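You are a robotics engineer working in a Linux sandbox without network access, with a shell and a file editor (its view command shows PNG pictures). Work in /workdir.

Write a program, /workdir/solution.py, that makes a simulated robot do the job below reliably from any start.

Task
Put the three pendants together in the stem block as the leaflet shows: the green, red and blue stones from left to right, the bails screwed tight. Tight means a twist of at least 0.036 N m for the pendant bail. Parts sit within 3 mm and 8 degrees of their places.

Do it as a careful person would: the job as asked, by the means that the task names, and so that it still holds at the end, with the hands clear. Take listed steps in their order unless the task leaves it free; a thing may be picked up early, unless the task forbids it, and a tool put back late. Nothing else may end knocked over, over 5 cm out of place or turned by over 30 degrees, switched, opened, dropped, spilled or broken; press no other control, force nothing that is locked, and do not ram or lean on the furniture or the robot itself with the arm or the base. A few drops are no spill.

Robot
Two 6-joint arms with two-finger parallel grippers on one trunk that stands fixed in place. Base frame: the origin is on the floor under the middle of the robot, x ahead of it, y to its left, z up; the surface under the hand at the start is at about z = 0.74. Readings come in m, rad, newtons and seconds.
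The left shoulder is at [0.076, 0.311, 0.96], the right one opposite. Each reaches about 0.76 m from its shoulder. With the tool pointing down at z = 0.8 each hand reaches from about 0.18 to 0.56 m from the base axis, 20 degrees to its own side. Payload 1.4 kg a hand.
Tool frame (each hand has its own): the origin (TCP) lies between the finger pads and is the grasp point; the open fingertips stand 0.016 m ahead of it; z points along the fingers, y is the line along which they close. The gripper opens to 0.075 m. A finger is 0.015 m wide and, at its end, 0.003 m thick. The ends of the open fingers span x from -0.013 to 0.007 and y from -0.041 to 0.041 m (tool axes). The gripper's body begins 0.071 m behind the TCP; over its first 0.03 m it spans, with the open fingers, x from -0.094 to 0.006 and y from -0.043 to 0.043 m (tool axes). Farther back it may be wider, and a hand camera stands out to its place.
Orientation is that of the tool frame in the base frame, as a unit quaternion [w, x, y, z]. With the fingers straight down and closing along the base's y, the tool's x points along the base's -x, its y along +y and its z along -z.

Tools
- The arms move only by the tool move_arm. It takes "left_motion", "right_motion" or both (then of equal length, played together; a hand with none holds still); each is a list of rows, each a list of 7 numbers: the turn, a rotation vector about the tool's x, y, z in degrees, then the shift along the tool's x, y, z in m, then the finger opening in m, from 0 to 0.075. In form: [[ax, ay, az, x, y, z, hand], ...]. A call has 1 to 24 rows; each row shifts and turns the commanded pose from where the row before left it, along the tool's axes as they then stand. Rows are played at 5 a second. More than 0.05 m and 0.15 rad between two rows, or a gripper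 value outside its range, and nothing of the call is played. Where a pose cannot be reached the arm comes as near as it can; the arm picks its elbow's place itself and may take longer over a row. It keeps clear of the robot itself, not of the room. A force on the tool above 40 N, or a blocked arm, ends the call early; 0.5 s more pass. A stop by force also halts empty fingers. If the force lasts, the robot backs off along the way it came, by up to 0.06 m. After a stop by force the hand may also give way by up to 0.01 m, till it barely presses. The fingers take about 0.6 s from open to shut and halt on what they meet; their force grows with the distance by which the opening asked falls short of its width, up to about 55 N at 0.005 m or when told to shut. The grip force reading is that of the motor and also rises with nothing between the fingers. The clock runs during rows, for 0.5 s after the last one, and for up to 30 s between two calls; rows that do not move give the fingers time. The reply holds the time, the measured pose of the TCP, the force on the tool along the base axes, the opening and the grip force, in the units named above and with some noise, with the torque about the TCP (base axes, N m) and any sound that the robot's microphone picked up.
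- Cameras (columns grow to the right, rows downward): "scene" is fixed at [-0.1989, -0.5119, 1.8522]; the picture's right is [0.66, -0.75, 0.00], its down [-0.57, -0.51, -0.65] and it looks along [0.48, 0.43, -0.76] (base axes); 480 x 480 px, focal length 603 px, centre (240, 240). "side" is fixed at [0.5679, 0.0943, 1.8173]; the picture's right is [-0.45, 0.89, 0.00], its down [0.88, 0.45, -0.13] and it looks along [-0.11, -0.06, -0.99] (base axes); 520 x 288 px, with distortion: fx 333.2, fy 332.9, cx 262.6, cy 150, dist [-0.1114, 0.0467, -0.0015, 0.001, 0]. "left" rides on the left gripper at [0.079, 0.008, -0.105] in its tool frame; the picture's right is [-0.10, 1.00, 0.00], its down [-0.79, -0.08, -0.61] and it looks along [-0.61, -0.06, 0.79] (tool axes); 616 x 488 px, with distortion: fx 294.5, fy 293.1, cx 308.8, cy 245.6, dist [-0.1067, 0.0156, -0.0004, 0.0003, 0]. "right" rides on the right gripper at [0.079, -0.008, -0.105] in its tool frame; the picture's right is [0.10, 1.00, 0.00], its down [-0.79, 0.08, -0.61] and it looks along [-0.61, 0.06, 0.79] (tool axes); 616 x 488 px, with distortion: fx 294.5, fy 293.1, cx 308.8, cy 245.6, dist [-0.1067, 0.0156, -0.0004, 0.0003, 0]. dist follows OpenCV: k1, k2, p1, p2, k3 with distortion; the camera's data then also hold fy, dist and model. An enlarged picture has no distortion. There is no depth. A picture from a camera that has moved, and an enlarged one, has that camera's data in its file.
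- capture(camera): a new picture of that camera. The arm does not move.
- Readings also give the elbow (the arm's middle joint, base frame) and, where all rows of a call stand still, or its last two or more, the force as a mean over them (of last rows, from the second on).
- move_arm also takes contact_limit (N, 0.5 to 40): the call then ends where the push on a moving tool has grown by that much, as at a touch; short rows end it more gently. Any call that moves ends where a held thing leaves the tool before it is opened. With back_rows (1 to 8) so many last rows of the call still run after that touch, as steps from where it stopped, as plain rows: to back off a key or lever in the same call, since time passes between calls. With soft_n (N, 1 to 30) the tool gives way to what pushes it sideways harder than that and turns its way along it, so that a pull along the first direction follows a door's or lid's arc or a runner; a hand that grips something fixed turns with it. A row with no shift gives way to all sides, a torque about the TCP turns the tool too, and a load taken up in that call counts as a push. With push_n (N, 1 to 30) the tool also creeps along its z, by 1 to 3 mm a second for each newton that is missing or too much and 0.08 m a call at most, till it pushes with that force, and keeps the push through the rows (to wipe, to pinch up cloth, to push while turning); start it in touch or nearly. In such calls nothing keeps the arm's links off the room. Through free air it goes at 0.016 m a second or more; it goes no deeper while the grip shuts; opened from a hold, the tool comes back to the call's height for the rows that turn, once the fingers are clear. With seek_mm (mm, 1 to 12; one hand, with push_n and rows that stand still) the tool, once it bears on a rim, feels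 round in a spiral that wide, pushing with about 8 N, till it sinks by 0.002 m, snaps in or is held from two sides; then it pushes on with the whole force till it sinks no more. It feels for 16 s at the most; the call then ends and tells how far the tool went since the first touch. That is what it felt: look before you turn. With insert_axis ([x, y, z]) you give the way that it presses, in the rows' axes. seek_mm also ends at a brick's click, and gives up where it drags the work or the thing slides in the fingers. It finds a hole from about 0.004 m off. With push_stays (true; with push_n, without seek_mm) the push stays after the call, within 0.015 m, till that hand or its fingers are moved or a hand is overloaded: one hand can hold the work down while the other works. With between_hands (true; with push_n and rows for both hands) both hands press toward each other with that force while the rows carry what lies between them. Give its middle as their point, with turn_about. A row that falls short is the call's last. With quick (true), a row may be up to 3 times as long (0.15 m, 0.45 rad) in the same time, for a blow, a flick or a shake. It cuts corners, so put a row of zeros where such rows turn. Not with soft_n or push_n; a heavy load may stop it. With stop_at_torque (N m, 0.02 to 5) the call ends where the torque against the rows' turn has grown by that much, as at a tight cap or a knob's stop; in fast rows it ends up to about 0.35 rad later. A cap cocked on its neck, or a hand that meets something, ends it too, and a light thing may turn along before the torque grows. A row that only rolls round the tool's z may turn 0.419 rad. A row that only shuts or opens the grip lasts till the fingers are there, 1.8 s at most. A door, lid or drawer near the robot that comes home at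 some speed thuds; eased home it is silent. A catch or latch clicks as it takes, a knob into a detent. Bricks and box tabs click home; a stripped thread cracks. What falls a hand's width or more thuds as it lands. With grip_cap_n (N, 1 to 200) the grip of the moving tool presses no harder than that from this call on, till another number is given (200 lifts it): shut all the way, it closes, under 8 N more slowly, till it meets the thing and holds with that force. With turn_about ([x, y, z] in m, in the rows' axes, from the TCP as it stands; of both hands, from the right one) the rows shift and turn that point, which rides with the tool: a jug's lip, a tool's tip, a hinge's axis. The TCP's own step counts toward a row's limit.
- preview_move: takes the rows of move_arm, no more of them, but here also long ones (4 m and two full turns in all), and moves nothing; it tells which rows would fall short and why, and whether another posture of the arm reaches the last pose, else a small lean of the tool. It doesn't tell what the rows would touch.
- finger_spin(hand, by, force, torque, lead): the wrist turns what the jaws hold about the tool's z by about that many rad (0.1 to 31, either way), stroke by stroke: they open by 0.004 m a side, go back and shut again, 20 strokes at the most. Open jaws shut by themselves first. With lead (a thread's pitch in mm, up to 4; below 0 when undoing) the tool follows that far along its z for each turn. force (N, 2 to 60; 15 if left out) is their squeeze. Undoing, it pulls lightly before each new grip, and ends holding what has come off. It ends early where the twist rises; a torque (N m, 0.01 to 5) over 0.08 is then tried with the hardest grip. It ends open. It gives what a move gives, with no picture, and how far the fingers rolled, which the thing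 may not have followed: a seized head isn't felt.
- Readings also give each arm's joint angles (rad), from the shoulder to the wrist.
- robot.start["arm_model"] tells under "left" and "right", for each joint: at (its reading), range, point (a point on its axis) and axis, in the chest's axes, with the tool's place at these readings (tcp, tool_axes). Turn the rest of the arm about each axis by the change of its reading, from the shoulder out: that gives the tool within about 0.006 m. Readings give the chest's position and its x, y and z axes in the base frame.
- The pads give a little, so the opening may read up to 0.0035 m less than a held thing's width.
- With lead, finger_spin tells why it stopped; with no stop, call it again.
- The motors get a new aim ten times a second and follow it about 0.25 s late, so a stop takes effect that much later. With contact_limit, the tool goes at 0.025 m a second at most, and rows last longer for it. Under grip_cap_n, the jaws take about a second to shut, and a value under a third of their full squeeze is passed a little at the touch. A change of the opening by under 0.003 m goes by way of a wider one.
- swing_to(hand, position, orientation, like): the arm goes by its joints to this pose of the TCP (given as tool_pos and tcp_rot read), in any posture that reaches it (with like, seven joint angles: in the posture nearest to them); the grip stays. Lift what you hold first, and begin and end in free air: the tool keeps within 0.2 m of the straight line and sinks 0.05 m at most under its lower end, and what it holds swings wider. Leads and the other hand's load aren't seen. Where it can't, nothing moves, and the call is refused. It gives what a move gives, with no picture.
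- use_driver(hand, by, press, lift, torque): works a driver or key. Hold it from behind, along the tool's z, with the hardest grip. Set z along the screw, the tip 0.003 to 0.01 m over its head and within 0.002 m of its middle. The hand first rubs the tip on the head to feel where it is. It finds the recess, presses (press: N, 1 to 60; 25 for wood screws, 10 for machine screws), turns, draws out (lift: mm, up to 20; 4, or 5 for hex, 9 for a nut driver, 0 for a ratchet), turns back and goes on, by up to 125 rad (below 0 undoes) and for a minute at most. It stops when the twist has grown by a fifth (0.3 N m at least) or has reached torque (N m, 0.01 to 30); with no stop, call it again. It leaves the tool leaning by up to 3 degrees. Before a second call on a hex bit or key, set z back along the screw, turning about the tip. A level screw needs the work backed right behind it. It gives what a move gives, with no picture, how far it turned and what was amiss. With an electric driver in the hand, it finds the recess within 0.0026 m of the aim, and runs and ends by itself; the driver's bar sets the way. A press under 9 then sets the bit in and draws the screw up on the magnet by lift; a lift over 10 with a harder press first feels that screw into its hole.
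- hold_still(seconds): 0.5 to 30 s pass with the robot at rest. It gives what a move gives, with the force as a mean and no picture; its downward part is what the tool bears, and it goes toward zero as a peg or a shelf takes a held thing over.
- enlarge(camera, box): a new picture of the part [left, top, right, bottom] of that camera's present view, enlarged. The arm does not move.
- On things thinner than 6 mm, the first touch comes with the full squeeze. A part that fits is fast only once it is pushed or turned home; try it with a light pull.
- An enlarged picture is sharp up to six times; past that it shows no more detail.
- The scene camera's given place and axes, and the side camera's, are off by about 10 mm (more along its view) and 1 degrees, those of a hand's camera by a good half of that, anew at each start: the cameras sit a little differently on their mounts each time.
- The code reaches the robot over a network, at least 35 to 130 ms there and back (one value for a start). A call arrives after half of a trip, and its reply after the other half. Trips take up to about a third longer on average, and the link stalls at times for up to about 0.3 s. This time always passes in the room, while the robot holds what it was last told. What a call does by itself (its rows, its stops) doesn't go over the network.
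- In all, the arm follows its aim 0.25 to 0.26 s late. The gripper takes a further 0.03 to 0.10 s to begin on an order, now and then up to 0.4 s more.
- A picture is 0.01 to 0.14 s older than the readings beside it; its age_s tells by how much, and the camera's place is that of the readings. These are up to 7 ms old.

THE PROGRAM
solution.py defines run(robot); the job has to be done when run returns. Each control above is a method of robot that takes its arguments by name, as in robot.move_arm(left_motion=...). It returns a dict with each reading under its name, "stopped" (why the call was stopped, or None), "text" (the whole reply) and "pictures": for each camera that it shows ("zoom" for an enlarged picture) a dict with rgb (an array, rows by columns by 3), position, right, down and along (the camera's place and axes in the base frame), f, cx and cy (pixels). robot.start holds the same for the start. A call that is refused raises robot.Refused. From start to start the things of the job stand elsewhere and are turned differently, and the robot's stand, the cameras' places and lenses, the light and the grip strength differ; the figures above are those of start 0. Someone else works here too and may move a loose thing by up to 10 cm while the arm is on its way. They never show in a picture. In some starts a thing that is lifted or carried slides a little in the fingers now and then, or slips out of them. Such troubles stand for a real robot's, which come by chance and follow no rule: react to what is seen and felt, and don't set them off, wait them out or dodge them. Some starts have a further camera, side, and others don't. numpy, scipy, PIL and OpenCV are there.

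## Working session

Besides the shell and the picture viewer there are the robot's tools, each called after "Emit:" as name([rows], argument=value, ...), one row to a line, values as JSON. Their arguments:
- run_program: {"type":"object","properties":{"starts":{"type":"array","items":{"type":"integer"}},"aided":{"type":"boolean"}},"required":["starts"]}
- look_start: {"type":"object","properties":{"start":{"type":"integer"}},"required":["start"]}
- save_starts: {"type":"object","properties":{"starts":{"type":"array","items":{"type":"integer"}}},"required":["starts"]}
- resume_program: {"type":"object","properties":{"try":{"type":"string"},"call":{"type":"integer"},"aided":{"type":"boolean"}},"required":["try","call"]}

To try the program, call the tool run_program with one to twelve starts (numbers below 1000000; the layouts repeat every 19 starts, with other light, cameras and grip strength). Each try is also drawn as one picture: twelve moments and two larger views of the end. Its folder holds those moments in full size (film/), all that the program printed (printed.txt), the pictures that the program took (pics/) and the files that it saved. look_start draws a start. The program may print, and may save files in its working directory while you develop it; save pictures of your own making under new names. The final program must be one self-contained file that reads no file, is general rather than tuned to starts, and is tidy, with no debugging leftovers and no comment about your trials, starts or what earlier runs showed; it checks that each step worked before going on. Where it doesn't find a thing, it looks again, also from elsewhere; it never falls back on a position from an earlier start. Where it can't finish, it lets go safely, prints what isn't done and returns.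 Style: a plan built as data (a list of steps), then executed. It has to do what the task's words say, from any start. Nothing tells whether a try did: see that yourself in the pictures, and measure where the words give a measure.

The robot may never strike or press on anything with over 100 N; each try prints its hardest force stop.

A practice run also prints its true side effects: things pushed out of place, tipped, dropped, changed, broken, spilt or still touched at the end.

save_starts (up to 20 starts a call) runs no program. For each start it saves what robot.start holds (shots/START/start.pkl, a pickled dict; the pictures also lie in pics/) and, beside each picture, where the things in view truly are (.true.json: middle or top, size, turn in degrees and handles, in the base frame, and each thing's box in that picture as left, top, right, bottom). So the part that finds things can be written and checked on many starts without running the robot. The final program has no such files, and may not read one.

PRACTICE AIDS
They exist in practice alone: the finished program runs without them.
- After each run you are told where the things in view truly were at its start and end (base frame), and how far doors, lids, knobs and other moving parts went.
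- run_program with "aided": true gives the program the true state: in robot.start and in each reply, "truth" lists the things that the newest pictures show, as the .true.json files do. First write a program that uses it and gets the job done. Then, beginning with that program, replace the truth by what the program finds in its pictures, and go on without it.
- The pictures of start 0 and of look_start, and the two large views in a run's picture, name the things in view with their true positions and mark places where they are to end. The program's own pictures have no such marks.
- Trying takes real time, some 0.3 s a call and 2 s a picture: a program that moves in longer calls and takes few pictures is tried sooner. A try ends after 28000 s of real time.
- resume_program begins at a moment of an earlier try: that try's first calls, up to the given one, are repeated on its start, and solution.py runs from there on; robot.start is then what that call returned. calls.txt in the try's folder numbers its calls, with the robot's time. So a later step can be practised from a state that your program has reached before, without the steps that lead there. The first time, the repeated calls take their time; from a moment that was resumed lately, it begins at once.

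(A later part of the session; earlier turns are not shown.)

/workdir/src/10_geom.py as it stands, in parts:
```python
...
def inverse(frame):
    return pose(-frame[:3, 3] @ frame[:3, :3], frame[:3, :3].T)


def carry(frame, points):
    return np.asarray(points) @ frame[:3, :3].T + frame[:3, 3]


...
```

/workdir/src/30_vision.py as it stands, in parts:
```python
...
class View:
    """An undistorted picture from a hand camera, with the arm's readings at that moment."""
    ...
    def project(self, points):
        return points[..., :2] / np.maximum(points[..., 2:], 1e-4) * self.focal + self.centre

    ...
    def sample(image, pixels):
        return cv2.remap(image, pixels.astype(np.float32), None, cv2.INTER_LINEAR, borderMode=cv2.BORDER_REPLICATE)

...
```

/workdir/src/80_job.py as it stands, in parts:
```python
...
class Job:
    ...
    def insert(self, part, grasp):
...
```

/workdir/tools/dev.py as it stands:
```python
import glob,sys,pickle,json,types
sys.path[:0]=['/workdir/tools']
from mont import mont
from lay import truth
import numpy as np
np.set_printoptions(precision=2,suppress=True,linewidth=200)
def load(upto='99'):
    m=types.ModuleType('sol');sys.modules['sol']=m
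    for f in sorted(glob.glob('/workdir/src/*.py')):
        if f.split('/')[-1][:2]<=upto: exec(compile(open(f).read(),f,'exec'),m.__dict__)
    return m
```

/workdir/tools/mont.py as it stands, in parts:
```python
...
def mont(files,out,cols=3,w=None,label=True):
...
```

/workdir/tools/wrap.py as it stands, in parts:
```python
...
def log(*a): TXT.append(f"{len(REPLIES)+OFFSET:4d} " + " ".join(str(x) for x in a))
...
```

Emit:
run_program(starts=[3,7,13])

```text
start 3: the program ran to its end; ended at 306 s after 204 calls; force stops 0; side effects: none; picture: runs/018_start3/film.png
truly, at the start (base frame, m): stem block middle [0.541, 0.055, 0.75], turned 23.0 degrees; pendant stem middle [0.609, 0.447, 0.774], turned -96.0 degrees; pierced dome middle [0.544, 0.453, 0.765], turned -96.0 degrees; green stone bead middle [0.556, 0.194, 0.746], turned 18.0 degrees; pierced dome middle [0.59, -0.083, 0.767], turned -94.0 degrees; pendant stem middle [0.602, 0.377, 0.774], turned -96.0 degrees; pierced dome middle [0.537, 0.384, 0.765], turned -96.0 degrees; red stone bead middle [0.459, 0.167, 0.746], turned 110.0 degrees; pierced dome middle [0.585, -0.153, 0.767], turned -94.0 degrees; pendant stem middle [0.595, 0.307, 0.774], turned -96.0 degrees; pierced dome middle [0.53, 0.314, 0.765], turned -96.0 degrees; blue stone bead middle [0.429, 0.393, 0.746], turned -165.0 degrees; pierced dome middle [0.58, -0.222, 0.767], turned -94.0 degrees; pendant bail middle [0.369, -0.081, 0.752], turned 131.0 degrees; pendant bail middle [0.405, -0.213, 0.752], turned 161.0 degrees; pendant bail middle [0.42, -0.29, 0.752], turned -157.0 degrees
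truly, at the end (base frame, m): stem block middle [0.295, 0.039, 0.75], turned -87.0 degrees; pendant stem middle [0.609, 0.447, 0.774], turned -96.0 degrees; pierced dome middle [0.544, 0.453, 0.765], turned -96.0 degrees; green stone bead middle [0.556, 0.194, 0.746], turned 18.0 degrees; pierced dome middle [0.59, -0.083, 0.767], turned -94.0 degrees; pendant stem middle [0.602, 0.377, 0.774], turned -96.0 degrees; pierced dome middle [0.537, 0.384, 0.765], turned -96.0 degrees; red stone bead middle [0.459, 0.167, 0.746], turned 110.0 degrees; pierced dome middle [0.585, -0.153, 0.767], turned -94.0 degrees; pendant stem middle [0.595, 0.307, 0.774], turned -96.0 degrees; pierced dome middle [0.53, 0.314, 0.765], turned -96.0 degrees; blue stone bead middle [0.429, 0.393, 0.746], turned -165.0 degrees; pierced dome middle [0.58, -0.222, 0.767], turned -94.0 degrees; pendant bail middle [0.369, -0.081, 0.752], turned 131.0 degrees; pendant bail middle [0.405, -0.213, 0.752], turned 161.0 degrees; pendant bail middle [0.42, -0.29, 0.752], turned -157.0 degrees
Stopped, since the block does not get to its place. Not done: bring the block near; fit the left stem; fit the left lower dome; fit the green stone; fit the left upper dome; fit the left bail; take the hands away
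 204 TROUBLE the block does not get to its place

start 7: the program ran to its end; ended at 362 s after 224 calls; force stops 0; side effects: stone green is still touched; picture: runs/018_start7/film.png
truly, at the start (base frame, m): stem block middle [0.434, 0.024, 0.75], turned 23.0 degrees; pendant stem middle [0.612, 0.356, 0.774], turned -95.0 degrees; pierced dome middle [0.548, 0.361, 0.765], turned -95.0 degrees; green stone bead middle [0.473, -0.056, 0.746], turned 101.0 degrees; pierced dome middle [0.58, -0.179, 0.767], turned -87.0 degrees; pendant stem middle [0.607, 0.286, 0.774], turned -95.0 degrees; pierced dome middle [0.542, 0.292, 0.765], turned -95.0 degrees; red stone bead middle [0.543, -0.032, 0.746], turned 162.0 degrees; pierced dome middle [0.583, -0.249, 0.767], turned -87.0 degrees; pendant stem middle [0.601, 0.217, 0.774], turned -95.0 degrees; pierced dome middle [0.536, 0.222, 0.765], turned -95.0 degrees; blue stone bead middle [0.606, 0.126, 0.746], turned 110.0 degrees; pierced dome middle [0.586, -0.319, 0.767], turned -87.0 degrees; pendant bail middle [0.394, -0.219, 0.752], turned 116.0 degrees; pendant bail middle [0.516, -0.253, 0.761], turned -129.0 degrees; pendant bail middle [0.474, -0.287, 0.761], turned -52.0 degrees
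truly, at the end (base frame, m): stem block middle [0.33, 0.032, 0.75], turned -82.0 degrees; pendant stem middle [0.32, 0.102, 0.774], turned -172.0 degrees; pierced dome middle [0.32, 0.102, 0.779], turned -142.0 degrees; green stone bead middle [0.345, 0.076, 0.9], turned 42.0 degrees; pierced dome middle [0.58, -0.179, 0.767], turned -87.0 degrees; pendant stem middle [0.607, 0.287, 0.774], turned -95.0 degrees; pierced dome middle [0.542, 0.292, 0.765], turned -95.0 degrees; red stone bead middle [0.543, -0.032, 0.746], turned 162.0 degrees; pierced dome middle [0.583, -0.249, 0.767], turned -87.0 degrees; pendant stem middle [0.601, 0.217, 0.774], turned -95.0 degrees; pierced dome middle [0.536, 0.222, 0.765], turned -95.0 degrees; blue stone bead middle [0.606, 0.126, 0.746], turned 110.0 degrees; pierced dome middle [0.586, -0.319, 0.767], turned -87.0 degrees; pendant bail middle [0.394, -0.219, 0.752], turned 116.0 degrees; pendant bail middle [0.516, -0.253, 0.761], turned -129.0 degrees; pendant bail middle [0.474, -0.287, 0.761], turned -52.0 degrees
Stopped, since row 22 steps farther than a row can; nothing moved. Not done: fit the green stone; fit the left upper dome; fit the left bail; take the hands away

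start 13: the program ran to its end; ended at 1028 s after 553 calls; force stops 0; side effects: dome top is still touched; bail is still touched; picture: runs/018_start13/film.png
truly, at the start (base frame, m): stem block middle [0.352, 0.121, 0.75], turned -47.0 degrees; pendant stem middle [0.606, 0.459, 0.774], turned -91.0 degrees; pierced dome middle [0.541, 0.461, 0.765], turned -91.0 degrees; green stone bead middle [0.414, 0.316, 0.746], turned -35.0 degrees; pierced dome middle [0.584, -0.127, 0.767], turned -98.0 degrees; pendant stem middle [0.604, 0.389, 0.774], turned -91.0 degrees; pierced dome middle [0.539, 0.391, 0.765], turned -91.0 degrees; red stone bead middle [0.607, 0.038, 0.746], turned -177.0 degrees; pierced dome middle [0.574, -0.196, 0.767], turned -98.0 degrees; pendant stem middle [0.603, 0.319, 0.774], turned -91.0 degrees; pierced dome middle [0.538, 0.321, 0.765], turned -91.0 degrees; pierced dome middle [0.564, -0.265, 0.767], turned -98.0 degrees; pendant bail middle [0.502, 0.012, 0.752], turned 117.0 degrees; pendant bail middle [0.453, -0.021, 0.752], turned -4.0 degrees; pendant bail middle [0.523, -0.218, 0.761], turned 69.0 degrees; stone board middle [0.539, 0.391, 0.752], turned -91.0 degrees
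truly, at the end (base frame, m): stem block middle [0.322, 0.034, 0.75], turned -82.0 degrees; pendant stem middle [0.308, 0.103, 0.785], turned -153.0 degrees; pierced dome middle [0.309, 0.103, 0.79], turned -73.0 degrees; green stone bead middle [0.309, 0.103, 0.794], turned -75.0 degrees; pierced dome middle [0.31, 0.103, 0.799], turned 8.0 degrees; pendant stem middle [0.604, 0.389, 0.774], turned -91.0 degrees; pierced dome middle [0.539, 0.391, 0.765], turned -91.0 degrees; red stone bead middle [0.607, 0.038, 0.746], turned -177.0 degrees; pierced dome middle [0.574, -0.196, 0.767], turned -98.0 degrees; pendant stem middle [0.603, 0.319, 0.774], turned -91.0 degrees; pierced dome middle [0.538, 0.321, 0.765], turned -91.0 degrees; pierced dome middle [0.564, -0.265, 0.767], turned -98.0 degrees; pendant bail middle [0.502, 0.012, 0.752], turned 117.0 degrees; pendant bail middle [0.309, 0.103, 0.819], turned -93.0 degrees; pendant bail middle [0.523, -0.218, 0.761], turned 69.0 degrees; stone board middle [0.539, 0.391, 0.752], turned -91.0 degrees
Stopped, since the left bail does not go in. Not done: fit the left bail; take the hands away
 553 TROUBLE the left bail does not go in
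```

```bash
cd /workdir && cat > tools/lg <<'E'
#!/bin/bash
# lg RUN from to [grep -v pattern]
awk -v a=$2 -v b=$3 '$1+0>=a && $1+0<=b' /workdir/runs/$1/log.txt | grep -Ev "${4:-board:}" | sed -E 's/ lead \[[^]]*\]//; s/ +/ /g; s/\[ /[/g; s/ \]/]/g' | cut -c1-${W:-130}
E
chmod +x tools/lg; grep -E "STEP|identify" runs/018_start13/log.txt; tools/lg 018_start13 95 175 "board:|glide|= "
```

```text
   0 STEP 0 look round t 0
  49 STEP 1 find the parts t 39.3
  54 identify green stone [409.1 316.5 750. ] True [410.8 316.1 746.5] 0.3
  58 identify red stone [600.5  40.4 750. ] True [603.9  38.2 746. ] 0.4
  62 identify blue stone [640.7 413.  750. ] True [634.8 410.6 755.1] 0.5
  67 identify left bail [449.7 -21.  750. ] True [449.4 -21.3 752.1] 0.2
  72 identify middle bail [498.3  12.  750. ] True [498.4  12.2 752. ] 0.3
  78 identify right bail [ 526.  -232.9  750. ] True [ 520.5 -218.   761.2] 0.3
  78 STEP 2 bring the block near t 120.6
  98 STEP 3 fit the left stem t 153.4
 185 STEP 6 fit the left lower dome t 297.8
 230 STEP 9 fit the green stone t 386.8
 276 STEP 12 fit the left upper dome t 467.0
 404 STEP 15 fit the left bail t 696.5
 96 grip l (0.07,) -> 70.1 0.1
 98 fit block: sup 0.81 sur 0.9 d [-1.4 2.3 0.1] [-0.1 -0. 0.5] 
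 98 fit block: sup 0.79 sur 1.4 d [-1.4 3. 0.8] [-0.3 -0.1 0.5] 
 98 STEP 3 fit the left stem t 153.4
 99 travel l [598.9 460. 820.8] tilt 25 miss [0.5 -1.4 -1.4] w 25.6
 100 fit left stem: sup 0.75 sur 1.0 d [0. 1. -0.3] [0.1 0.5 -0.1] 
 100 fit left stem: sup 0.77 sur 0.9 d [0.4 1. -0.6] [-0. 0.6 -1.] 
 102 fit left stem: sup 0.97 sur 1.3 d [0.2 -0.1 -0.3] [-0.1 0.1 -0.5] 
 106 fit left stem: sup 0.97 sur 1.6 d [0.5 -1. -0.1] [-0. 0.1 -0.1] 
 107 grip l (0, 40) -> 11.1 33.0
 109 fit left stem: sup 0.98 sur 3.9 d [1.5 -0.1 0.6] [-0.6 -4.6 0.5] 
 109 fit left stem: sup 0.97 sur 1.4 d [2.5 -0.2 -0.] [-0.7 -6.2 0.7] 
 111 travel l [340.1 69.6 912.] tilt 0 miss [-0.6 -0.5 2.2] w 11.1
 113 travel r [330.4 11.7 928.8] tilt 62 miss [-3.4 10.6 8.6] w 75.0
 114 travel l [339.6 72.3 911.9] tilt 19 miss [-0.4 0.5 2.8] w 11.1
 115 SHOW left stem 0
 116 travel l [338.4 78.9 908.8] tilt 64 miss [0.4 0.2 3.] w 11.1
 117 SHOW left stem 45
 119 travel r [250. -420. 950.] tilt 0 miss [-1.4 -1.1 0.5] w 75.0
 120 travel l [305.9 109. 820.] tilt 19 miss [-0.3 -0.3 1.3] w 11.1
 121 fit left stem: sup 0.93 sur 1.0 d [-0.1 0.7 0.4] [-0.7 -0.1 0.] 
 121 fit left stem: sup 0.97 sur 1.0 d [-0.2 2.2 1.3] [-2. -0.3 -0.5] 
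 121 fit block: sup 0.56 sur 2.4 d [1.5 -1.2 0.5] [-0.1 -0.2 -0.1] 
 121 mouth off [-1.4 2.2 26.9] [0.5 -0.4 -0.5]
 123 fit left stem: sup 0.95 sur 0.9 d [-0. 0.6 0.4] [-0.5 -0.1 0.] 
 123 fit block: sup 0.72 sur 1.8 d [0.1 -0.9 0.1] [-0.1 -0.1 -0.1] 
 123 mouth off [-0. 0.3 11.] [0.1 -0.3 -0.]
 126 fit left stem: sup 0.93 sur 0.8 d [-0. 0.4 0.3] [-0.4 -0.1 -0.] 
 126 fit left stem: sup 0.93 sur 0.7 d [-0.1 1.4 0.9] [-1.3 -0.3 0.3] 
 126 fit block: sup 0.74 sur 1.2 d [0.4 -0.4 0.2] [-0.1 -0. 0.] 
 126 mouth off [-0.8 0.9 2.4] [-0. -0.5 0.1]
 132 sink 4.8 went [0.1 -0.3 -4.5] F [1.2, 1.0, 2.5]
 133 sink 9.6 went [0.2 -0.4 -4.8] F [0.0, 1.0, 5.2]
 134 fit left stem: sup 0.88 sur 0.9 d [-0. 0.2 0.1] [-0.2 -0.1 0.] 
 134 fit left stem: sup 0.89 sur 0.5 d [0.1 -0.6 -0.3] [2.5 0.1 0.] 
 134 fit block: sup 0.58 sur 1.1 d [0.5 -0.5 0.2] [-0.1 -0.1 0.] 
 134 mouth off [-0.1 0.8 -1.4] [-0.1 -0.8 0.1]
 137 fit left stem: sup 0.96 sur 0.5 d [-0. 0.2 0.1] [-0.2 -0. -0.1] 
 137 fit block: sup 0.85 sur 0.8 d [-0. -0.1 -0.2] [0. 0. -0.] 
 137 mouth off [1.1 0.9 11.7] [0.2 0. -0.]
 139 fit left stem: sup 0.93 sur 0.3 d [-0. 0.1 0.1] [-0.1 -0. -0.] 
 139 fit left stem: sup 0.93 sur 0.2 d [-0. 0.2 0.1] [-0. -0. -0.2] 
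 139 fit block: sup 0.79 sur 1.4 d [0.4 -0.7 0.4] [-0.1 -0.1 -0.1] 
 139 mouth off [-0. 1.6 3.3] [0. 0.2 0.]
 141 sink 4.5 went [0.7 -0.8 -3.6] F [0.6, 0.2, 2.1]
 142 sink 8.9 went [0.8 -1.1 -3.8] F [-0.8, 1.4, 5.5]
 143 fit left stem: sup 0.84 sur 0.5 d [0. -0. -0.] [0. -0. 0.] 
 143 fit left stem: sup 0.87 sur 0.7 d [0.2 -1.3 -0.7] [2.9 0.2 0.] 
 143 fit block: sup 0.60 sur 0.8 d [-0.4 -0.2 -0.1] [-0. 0. -0.1] 
 143 mouth off [0.7 -0.4 -1.3] [-0.2 0.3 -0.]
 146 fit left stem: sup 0.96 sur 0.4 d [-0. 0.1 0.] [-0.1 -0. -0.1] 
 146 fit block: sup 0.89 sur 2.1 d [1.1 -0. 0.1] [-0. -0.1 0.1] 
 146 mouth off [-1.3 0.3 11.] [0.1 -0.1 0.1]
 149 fit left stem: sup 0.96 sur 0.3 d [-0. 0. 0.] [-0. -0. -0.] 
 149 fit block: sup 0.81 sur 2.0 d [-0.5 -0.6 0.1] [-0. 0. -0.1] 
 149 mouth off [0.3 0.1 3.2] [0.3 0. 0.]
 153 sink 4.5 went [-0.2 -0.5 -3.4] F [1.4, 0.9, 3.1]
 154 sink 9.0 went [0.1 -0.6 -3.8] F [-0.5, 0.3, 6.4]
 155 fit left stem: sup 0.89 sur 0.3 d [0. -0. -0.] [-0. -0. 0.] 
 155 fit left stem: sup 0.92 sur 0.7 d [0.1 -1.1 -0.6] [2.8 0.2 0.2] 
 155 fit block: sup 0.79 sur 1.1 d [-0.2 0. -0.] [-0.1 0. -0.] 
 155 mouth off [0.9 -1.2 -1.7] [0.4 0.1 -0.2]
 158 fit left stem: sup 0.96 sur 0.3 d [-0. 0.1 0.] [-0.1 -0. -0.] 
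 158 fit block: sup 0.80 sur 1.0 d [0.5 -0.5 0.3] [-0.1 -0.1 -0.] 
 158 mouth off [0.2 1.7 11.5] [-0.2 0.1 -0.1]
 161 fit left stem: sup 0.96 sur 0.2 d [-0. 0. 0.] [-0. -0. -0.] 
 161 fit block: sup 0.79 sur 0.7 d [0.3 -0.3 0.2] [-0.1 -0. 0.] 
 161 mouth off [-0.3 1.9 4.] [0.1 0.5 0.1]
 163 sink 4.4 went [-0.4 0.2 -3.] F [0.6, 0.3, 3.7]
 164 sink 8.9 went [-0.2 0.2 -3.3] F [-1.9, 1.7, 7.0]
 165 fit left stem: sup 0.91 sur 0.4 d [-0. 0.1 0.] [-0.1 -0. 0.] 
 165 fit left stem: sup 0.92 sur 0.1 d [0. 0.1 0.] [-0.5 -0.1 0.1] 
 165 fit block: sup 0.69 sur 1.0 d [0.2 0.1 -0.1] [0. -0. -0.] 
 165 mouth off [-0.3 1.6 -0.8] [-0. 0.4 -0.]
 168 fit left stem: sup 0.96 sur 0.2 d [-0. 0.1 0.] [-0.1 -0. -0.] 
 168 fit block: sup 0.80 sur 0.7 d [-0. -0.3 0.1] [-0. -0. -0.] 
 168 mouth off [-0.2 0.7 11.1] [0.1 0.3 0.]
 174 fit left stem: sup 0.90 sur 0.2 d [-0. 0. 0.] [-0. -0. -0.] 
 174 fit left stem: sup 0.91 sur 0.2 d [-0. 0.2 0.1] [-0.1 -0. -0.2] 
 174 fit block: sup 0.84 sur 1.1 d [-0.3 -0.4 0.1] [-0. 0. -0.1] 
 174 mouth off [-0.6 2. 2.1] [0. -0.3 0.1]
```

```bash
cd /workdir && ls runs/018_start13/*.pkl runs/018_start7/*.pkl | grep -E "show|side"; cat > tmp/s4.py <<'E'
import sys;sys.path.insert(0,'/workdir/tools')
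from replay import *
ims=[]
for f in sorted(glob.glob('runs/018_start13/show*.pkl'))+sorted(glob.glob('runs/018_start13/side*.pkl')+glob.glob('runs/018_start7/side*.pkl')):
    rgb=pickle.load(open(f,'rb'))[0];ims.append(np.clip(255*(rgb/255)**.7,0,255).astype(np.uint8))
mont(ims,'/workdir/tmp/m.png',4,480)
E
python tmp/s4.py
```

```text
runs/018_start13/show_green_stone_0.pkl
runs/018_start13/show_green_stone_45.pkl
runs/018_start13/show_left_bail_0.pkl
runs/018_start13/show_left_bail_45.pkl
runs/018_start13/show_left_lower_dome_0.pkl
runs/018_start13/show_left_lower_dome_45.pkl
runs/018_start13/show_left_stem_0.pkl
runs/018_start13/show_left_stem_45.pkl
runs/018_start13/show_left_upper_dome_0.pkl
runs/018_start13/show_left_upper_dome_45.pkl
runs/018_start7/show_left_lower_dome_0.pkl
runs/018_start7/show_left_lower_dome_45.pkl
runs/018_start7/show_left_stem_0.pkl
runs/018_start7/show_left_stem_45.pkl
```

View /workdir/tmp/m.png

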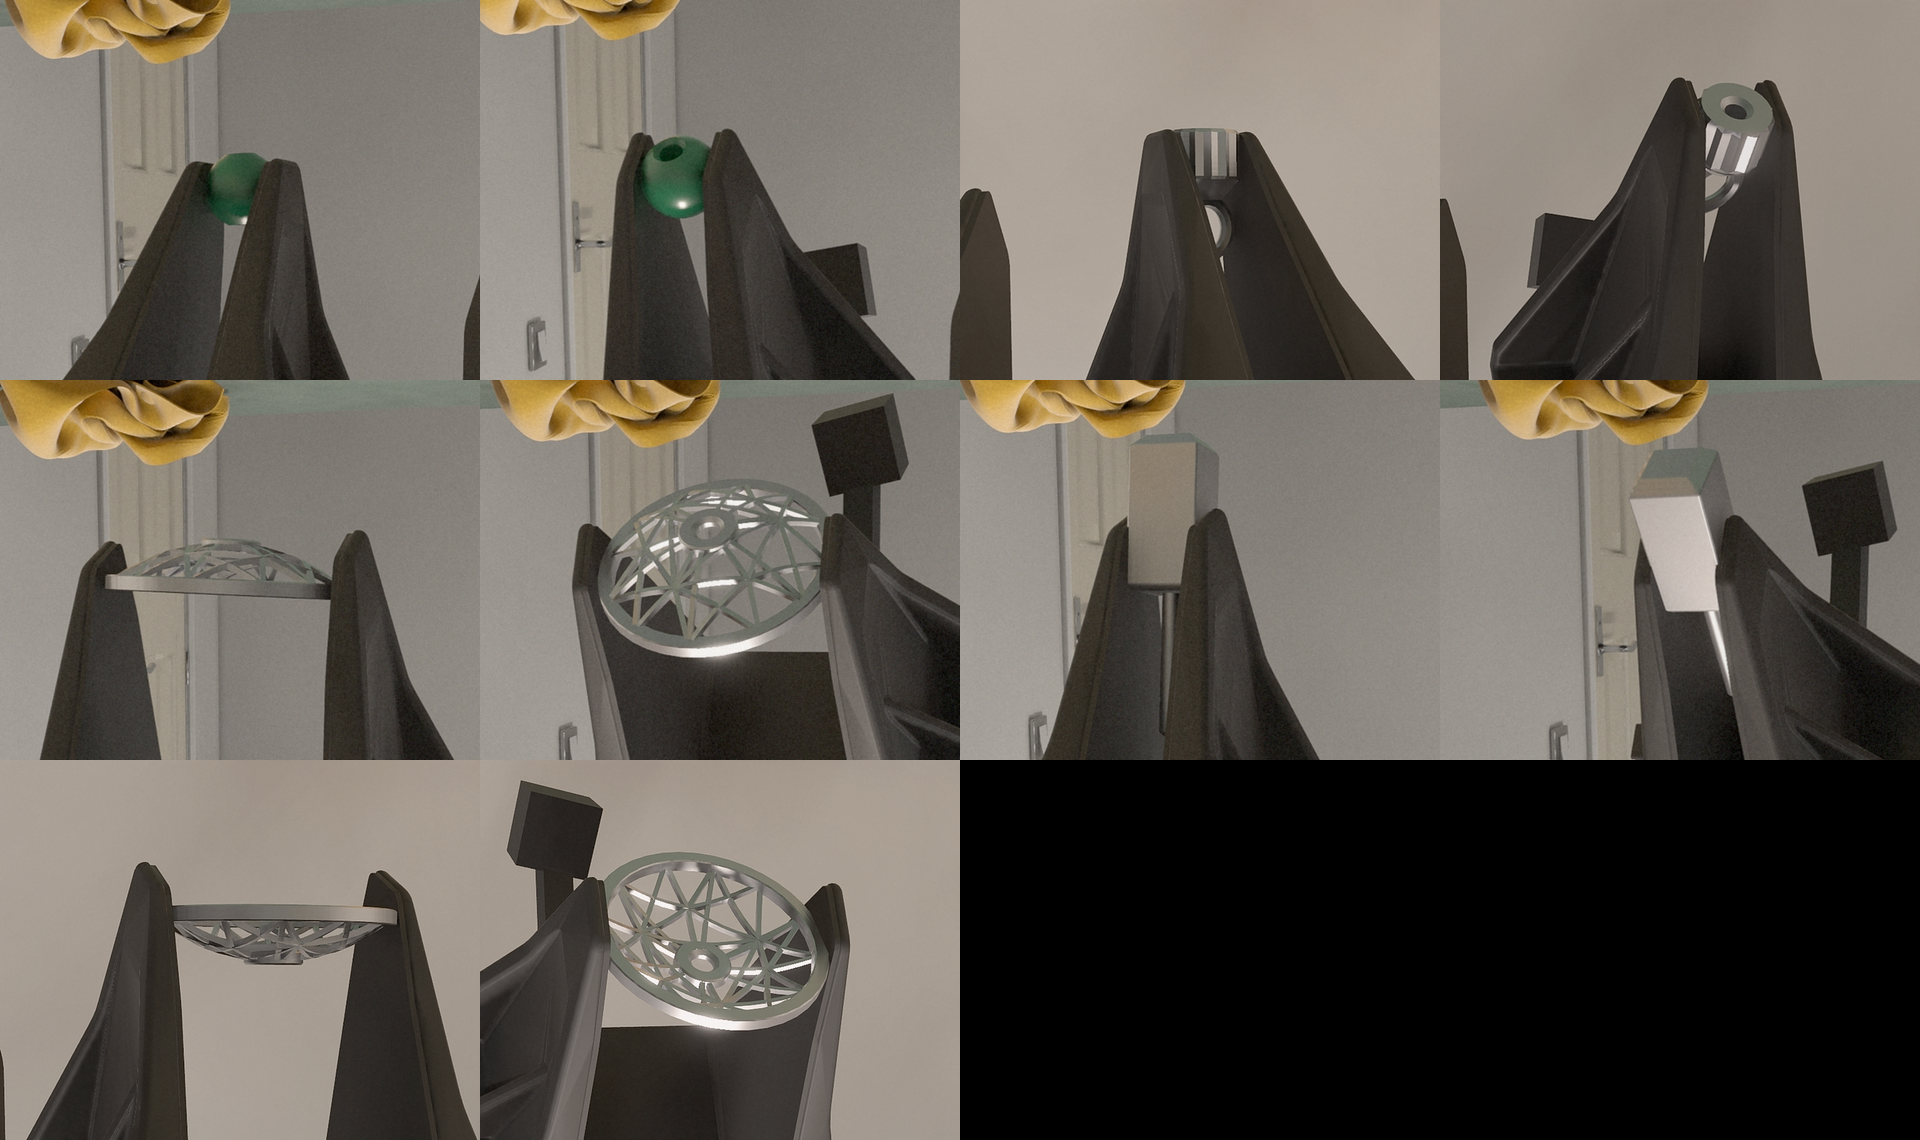

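```bash
cd /workdir && cat > tmp/s4.py <<'E'
import sys;sys.path.insert(0,'/workdir/tools')
from replay import *
m=load('30');ims=[]
for f,K in (('13/show_left_stem_0',m.STEM),('7/show_left_stem_0',m.STEM),('13/show_left_bail_45',m.BAIL)):
    rgb,fo,c,F=pickle.load(open(f'runs/018_start{f}.pkl','rb'))
    v=m.View(dict(rgb=rgb,f=fo,cx=c[0]+.5,cy=c[1]+.5),'left',None)
    if K is m.STEM:
        e=m.inverse(F)[:3,3];k=np.argmax(abs(e[:2]));n=np.eye(3)[k]*np.sign(e[k]);t=np.cross(m.Z,n);print(e*1e3)
        for off in (6e-3,0):
            u,w=np.meshgrid(np.arange(-10,10,.05)*1e-3,np.arange(28,-28,-.05)*1e-3)
            im=v.sample(v.rgb,v.project(m.carry(F,off*n+u[...,None]*t+w[...,None]*m.Z)));im=np.clip(255*(im/200)**.6,0,255).astype(np.uint8)
            im[::20,::20]=(255,0,0);im[60::100,::4]=(255,0,0);im[::4,::100]=(255,0,0);ims.append(im)
    else:
        u,w=np.meshgrid(np.arange(-10,10,.05)*1e-3,np.arange(10,-10,-.05)*1e-3)
        im=v.sample(v.rgb,v.project(m.carry(F,np.dstack([u,w,u*0-.012]))));im=np.clip(255*(im/200)**.6,0,255).astype(np.uint8);im[::20,::20]=(255,0,0);col=[im]
        for f,z in (('13/show_left_lower_dome_45',-.0045),('13/show_green_stone_45',-.0062)):
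            rgb,fo,c,F=pickle.load(open(f'runs/018_start{f}.pkl','rb'));v=m.View(dict(rgb=rgb,f=fo,cx=c[0]+.5,cy=c[1]+.5),'left',None)
            im=v.sample(v.rgb,v.project(m.carry(F,np.dstack([u,w,u*0+z]))));im=np.clip(255*(im/200)**.6,0,255).astype(np.uint8);im[::20,::20]=(255,0,0);col.append(im[20:-20])
        ims.append(np.vstack(col))
mont(ims,'/workdir/tmp/m.png',5)
E
python tmp/s4.py; tools/lg 018_start13 176 560 "fit |glide|travel|SHOW|side view" | grep -v "= .* in \(block\|left stem\)" | awk '/mouth off/{z=$6+0; if (z>9) next} {print}' | grep -v "= left .* in (" | head -120
```

```text
[ 67.69 176.4    2.48]
[110.56 212.56  27.84]
 179 sink 4.4 went [0.9 -0.7 -2.7] F [0.0, 0.4, 2.5]
 180 sink 8.8 went [-0.7 -3.1 -8.] F [-2.7, 1.0, 1.7]
 181 sink 13.2 went [0.1 -2.3 -11.1] F [-0.6, 0.2, 1.8]
 182 mouth off [0.5 -2. -8.9] [0.6 -0.4 0.1]
 183 grip l (np.float64(0.02),) -> 20.1 0.0
 188 = left lower dome in left board [-70.1 0.1 25.8] axis [-0. -0.1] yaw 0.2
 190 = left lower dome in left board [-70.1 0. 25.8] axis [-0.1 -0.1] yaw 0.1
 196 = left lower dome in left board [-70.1 -0. 25.9] axis [-0.1 -0.1] yaw 0.1
 197 grip l (0, 15) -> 40.2 13.4
 219 mouth off [-0.9 -0.2 3.3] [-0.4 -0.8 0.7]
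 222 sink 4.9 went [-0.5 0.4 -4.3] F [0.0, 1.1, 1.2]
 223 sink 9.8 went [0.4 0.1 -9.5] F [0.0, -0.1, 1.5]
 224 sink 14.7 went [-0.3 0.1 -15.3] F [0.9, -0.1, 1.6]
 225 sink 19.5 went [-0.3 0.5 -19.6] F [0.5, -0.2, 1.4]
 226 sink 24.4 went [-0.6 0.3 -24.5] F [-0.2, 1.0, 0.3]
 227 mouth off [-0.6 0. -22.1] [-0. -0.4 0.8]
 228 grip l (np.float64(0.048),) -> 48.1 0.1
 233 = green stone in None [410.1 316.5 746.5] axis [-0.4 -0.] yaw -0.0
 235 = green stone in None [410.1 316.5 746.6] axis [-0.5 0.] yaw -0.0
 238 = green stone in None [410.1 316.5 746.7] axis [-0.6 -0.] yaw 0.0
 239 grip l (0, 20) -> 11.8 17.2
 241 = green stone in ('left', 'tool') [1.3 0.1 9.5] axis [-0.1 -2.3] yaw -179.4
 253 = green stone in ('left', 'tool') [1.6 0.1 9.1] axis [0.2 -2.3] yaw -179.4
 255 = green stone in ('left', 'tool') [1.8 0.2 8.8] axis [0.4 -2.4] yaw -179.4
 261 = green stone in ('left', 'tool') [1.8 0.2 8.7] axis [0.4 -2.4] yaw -179.3
 261 mouth off [0.2 -0.1 3.7] [0.3 0.2 0.2]
 262 sink 5.2 went [0.3 -0.1 -0.8] F [0.5, -0.3, 4.9]
 263 = green stone in ('left', 'tool') [1.8 0.2 8.7] axis [0.5 -2.4] yaw -179.3
 263 mouth off [0.2 0. 3.4] [0.4 0.2 0.2]
 266 = green stone in ('left', 'tool') [1.9 0.2 8.7] axis [0.5 -2.4] yaw -179.2
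 268 = green stone in ('left', 'tool') [1.9 0.2 8.6] axis [0.5 -2.5] yaw -179.1
 268 mouth off [-0.5 0.6 3.6] [0.4 0.3 0.1]
 269 sink 5.2 went [-1. 0.1 -6.2] F [-0.4, 0.2, 1.5]
 270 sink 10.4 went [-0.5 -0.2 -11.9] F [-0.2, -0.3, 1.1]
 271 sink 15.5 went [-0.8 0. -16.5] F [0.4, 0.1, 1.3]
 272 sink 20.7 went [-0.7 0. -21.5] F [-0.1, 0.1, 2.8]
 273 = green stone in ('left', 'tool') [1.9 0.2 8.6] axis [0.5 -2.4] yaw -179.1
 273 mouth off [-1.3 1. -18.] [0.4 0.3 0.1]
 274 grip l (np.float64(0.021),) -> 20.6 0.1
 280 = left upper dome in right board [-70.4 40.3 27.1] axis [0.2 -0.3] yaw -0.0
 282 = left upper dome in right board [-70.4 40.3 27.2] axis [0.2 -0.2] yaw 0.0
 285 = left upper dome in right board [-70.4 40.3 27.2] axis [0.2 -0.2] yaw 0.0
 286 grip r (0, 15) -> 39.1 14.4
 308 mouth off [-0.3 -2.4 2.3] [1.9 -1. 0.8]
 314 sink 3.6 went [0.6 0.5 -2.1] F [-0.9, 0.8, 1.8]
 315 sink 7.2 went [2.4 2.9 -2.5] F [-0.6, 0.2, 2.5]
 316 mouth off [1.2 1.7 0.2] [-0.8 0.5 -0.3]
 319 mouth off [-0.9 -1.1 8.9] [0.6 1.1 0.2]
 324 mouth off [-0.9 -1.1 2.8] [-0.4 -0.3 -0.3]
 326 sink 4.0 went [1.1 1.6 -2.4] F [-0.6, 0.4, 1.6]
 327 sink 7.9 went [2.4 3.6 -2.5] F [-0.5, 0.6, 3.2]
 328 mouth off [2.3 1.4 -0.2] [-1. 0.2 -0.1]
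 331 mouth off [-1.7 -3.3 8.8] [0.1 -0.3 -0.2]
 335 mouth off [-0.5 -0.3 2.] [0.2 -0.1 0.4]
 341 sink 5.2 went [2.9 2.9 0.2] F [0.4, -0.6, 3.1]
 342 mouth off [-0.8 1.3 0.4] [-0.8 2.4 0.9]
 345 mouth off [-0.1 -3.9 8.9] [0.4 0.1 0.1]
 347 mouth off [0.1 -1.5 1.9] [0.6 0.2 0.3]
 348 sink 3.1 went [0.2 1.5 -0.9] F [-0.1, 0.4, 1.6]
 349 sink 6.2 went [1.3 3. -1.] F [-1.1, 0.0, 3.0]
 350 mouth off [-0.6 0.5 0.7] [-0.5 2.9 0.1]
 353 mouth off [0.2 -2.4 8.2] [0.4 0.3 0.1]
 359 mouth off [-1.6 -1.4 1.5] [-0. -0.1 -0.1]
 362 sink 3.8 went [0.7 -0. -3.2] F [0.1, 0.9, 1.7]
 363 sink 7.5 went [1.9 1.6 -2.9] F [0.4, 0.3, 4.2]
 364 mouth off [1.3 2. -0.1] [0.3 -1. 0.1]
 373 mouth off [0.4 0.4 2.1] [0.3 0.5 0.3]
 379 sink 4.1 went [1.2 1.1 -3.1] F [-0.1, 1.7, 3.0]
 380 sink 8.3 went [1.7 2.1 -3.4] F [0.5, 0.6, 3.0]
 381 mouth off [2.5 2. -0.2] [-0.1 0.8 0.]
 384 mouth off [-1.2 -2.3 8.5] [0.8 -0. 0.1]
 386 mouth off [-0.2 1.7 2.6] [0.1 -0. 0.3]
 387 sink 3.5 went [0.2 1.6 -1.6] F [0.6, 0.0, 2.9]
 388 sink 6.9 went [1. 3.7 -1.8] F [0.4, 0.2, 2.6]
 389 mouth off [1.6 0.7 0.7] [-0.7 -0.1 0.3]
 392 mouth off [-0.1 -3. 8.1] [0.5 -0.4 -0.1]
 398 mouth off [1. -2.1 3.5] [0.6 0.1 -0.3]
 399 sink 3.9 went [-0.4 0.2 -4.2] F [-0.1, -0.1, 0.7]
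 400 sink 7.8 went [-0.5 0.3 -7.] F [0.9, -0.3, 2.5]
 401 mouth off [-0.3 -1.5 -3.] [0.2 -0.2 -0.3]
 402 grip r (np.float64(0.048),) -> 48.1 0.2
 407 = left bail in None [449.6 -21. 752.3] axis [-0.1 0.2] yaw -2.3
 409 = left bail in None [449.5 -21. 752.4] axis [-0.2 0.2] yaw -2.4
 412 = left bail in None [449.5 -21. 752.5] axis [-0.2 0.2] yaw -2.5
 413 grip r (0, 20) -> 12.0 18.0
 435 mouth off [-1.1 -1.1 -0.8] [0.6 -0.1 0.5]
 441 sink 3.0 went [0.2 0.2 -1.6] F [-0.3, 3.3, 0.1]
 442 sink 6.0 went [0.3 0.3 -2.1] F [1.2, 4.1, 2.2]
 443 mouth off [-0.9 0.2 -2.8] [-0.2 -0. 0.6]
 446 mouth off [0.9 -2.2 8.] [-1.4 -1.3 0.]
 452 mouth off [-1.7 -0.8 4.4] [1.3 -0.6 0.1]
 458 sink 5.6 went [1.1 -0.1 -0.7] F [2.4, 3.5, 6.9]
 459 mouth off [-0.8 -1.8 1.7] [-1.1 -4.3 0.4]
 462 mouth off [4.5 0. 7.6] [-1.2 0.3 0.2]
 465 mouth off [-0. 0.3 3.] [0.2 0.2 -0.4]
 471 sink 4.8 went [3.3 -0.7 -0.6] F [4.1, 4.7, 7.8]
 472 mouth off [6.4 0.5 2.1] [-0.2 -1.4 -0.1]
 475 mouth off [-3.9 0.9 6.4] [-2.3 0.6 -0.1]
 481 mouth off [-2.5 1.3 3.8] [0.1 -0.3 -0.9]
 487 sink 5.4 went [0.4 0.1 -0.5] F [3.0, 5.2, 9.4]
 488 mouth off [-0.9 -2.7 3.4] [1.4 -0.2 -0.7]
 491 mouth off [3.1 -0. 6.] [-0. 0.4 0.3]
 497 mouth off [-1.6 1.5 5.8] [-2.4 -3.5 0.7]
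 503 sink 4.3 went [0.2 -0. -0.3] F [2.5, 4.8, 12.5]
 504 mouth off [2.3 -1.8 5.9] [-1.5 -1.5 -0.1]
 507 mouth off [-1. 0. 7.4] [-0.3 -0.2 0.1]
 513 mouth off [-0.8 0.1 6.5] [-1.8 1.3 -0.7]
 519 sink 4.4 went [0.2 0.4 -0.4] F [-3.3, -4.3, 15.0]
 520 mouth off [-0.7 1.2 5.9] [-3.4 1.8 0.1]
 523 mouth off [0.1 1.8 5.8] [-0.3 -0.3 0.1]
 529 mouth off [4.1 -0.3 4.7] [0.1 -3.7 0.4]
 535 sink 5.8 went [0.6 0.8 -0.2] F [-1.1, 1.3, 19.6]
 536 mouth off [4.5 -0.2 3.7] [-0.2 0.6 -0.4]
 539 mouth off [-4.6 -5.5 7.4] [0.7 0. 0.2]
 545 mouth off [-1.4 1.7 5.2] [-1.2 1.3 1.2]
 551 sink 5.6 went [1. 0.6 -0.1] F [-2.7, -1.2, 21.7]
 552 mouth off [-1.4 1.6 3.7] [-3.2 1.7 -0.3]
 553 TROUBLE the left bail does not go in
 553 END cpu 57
```

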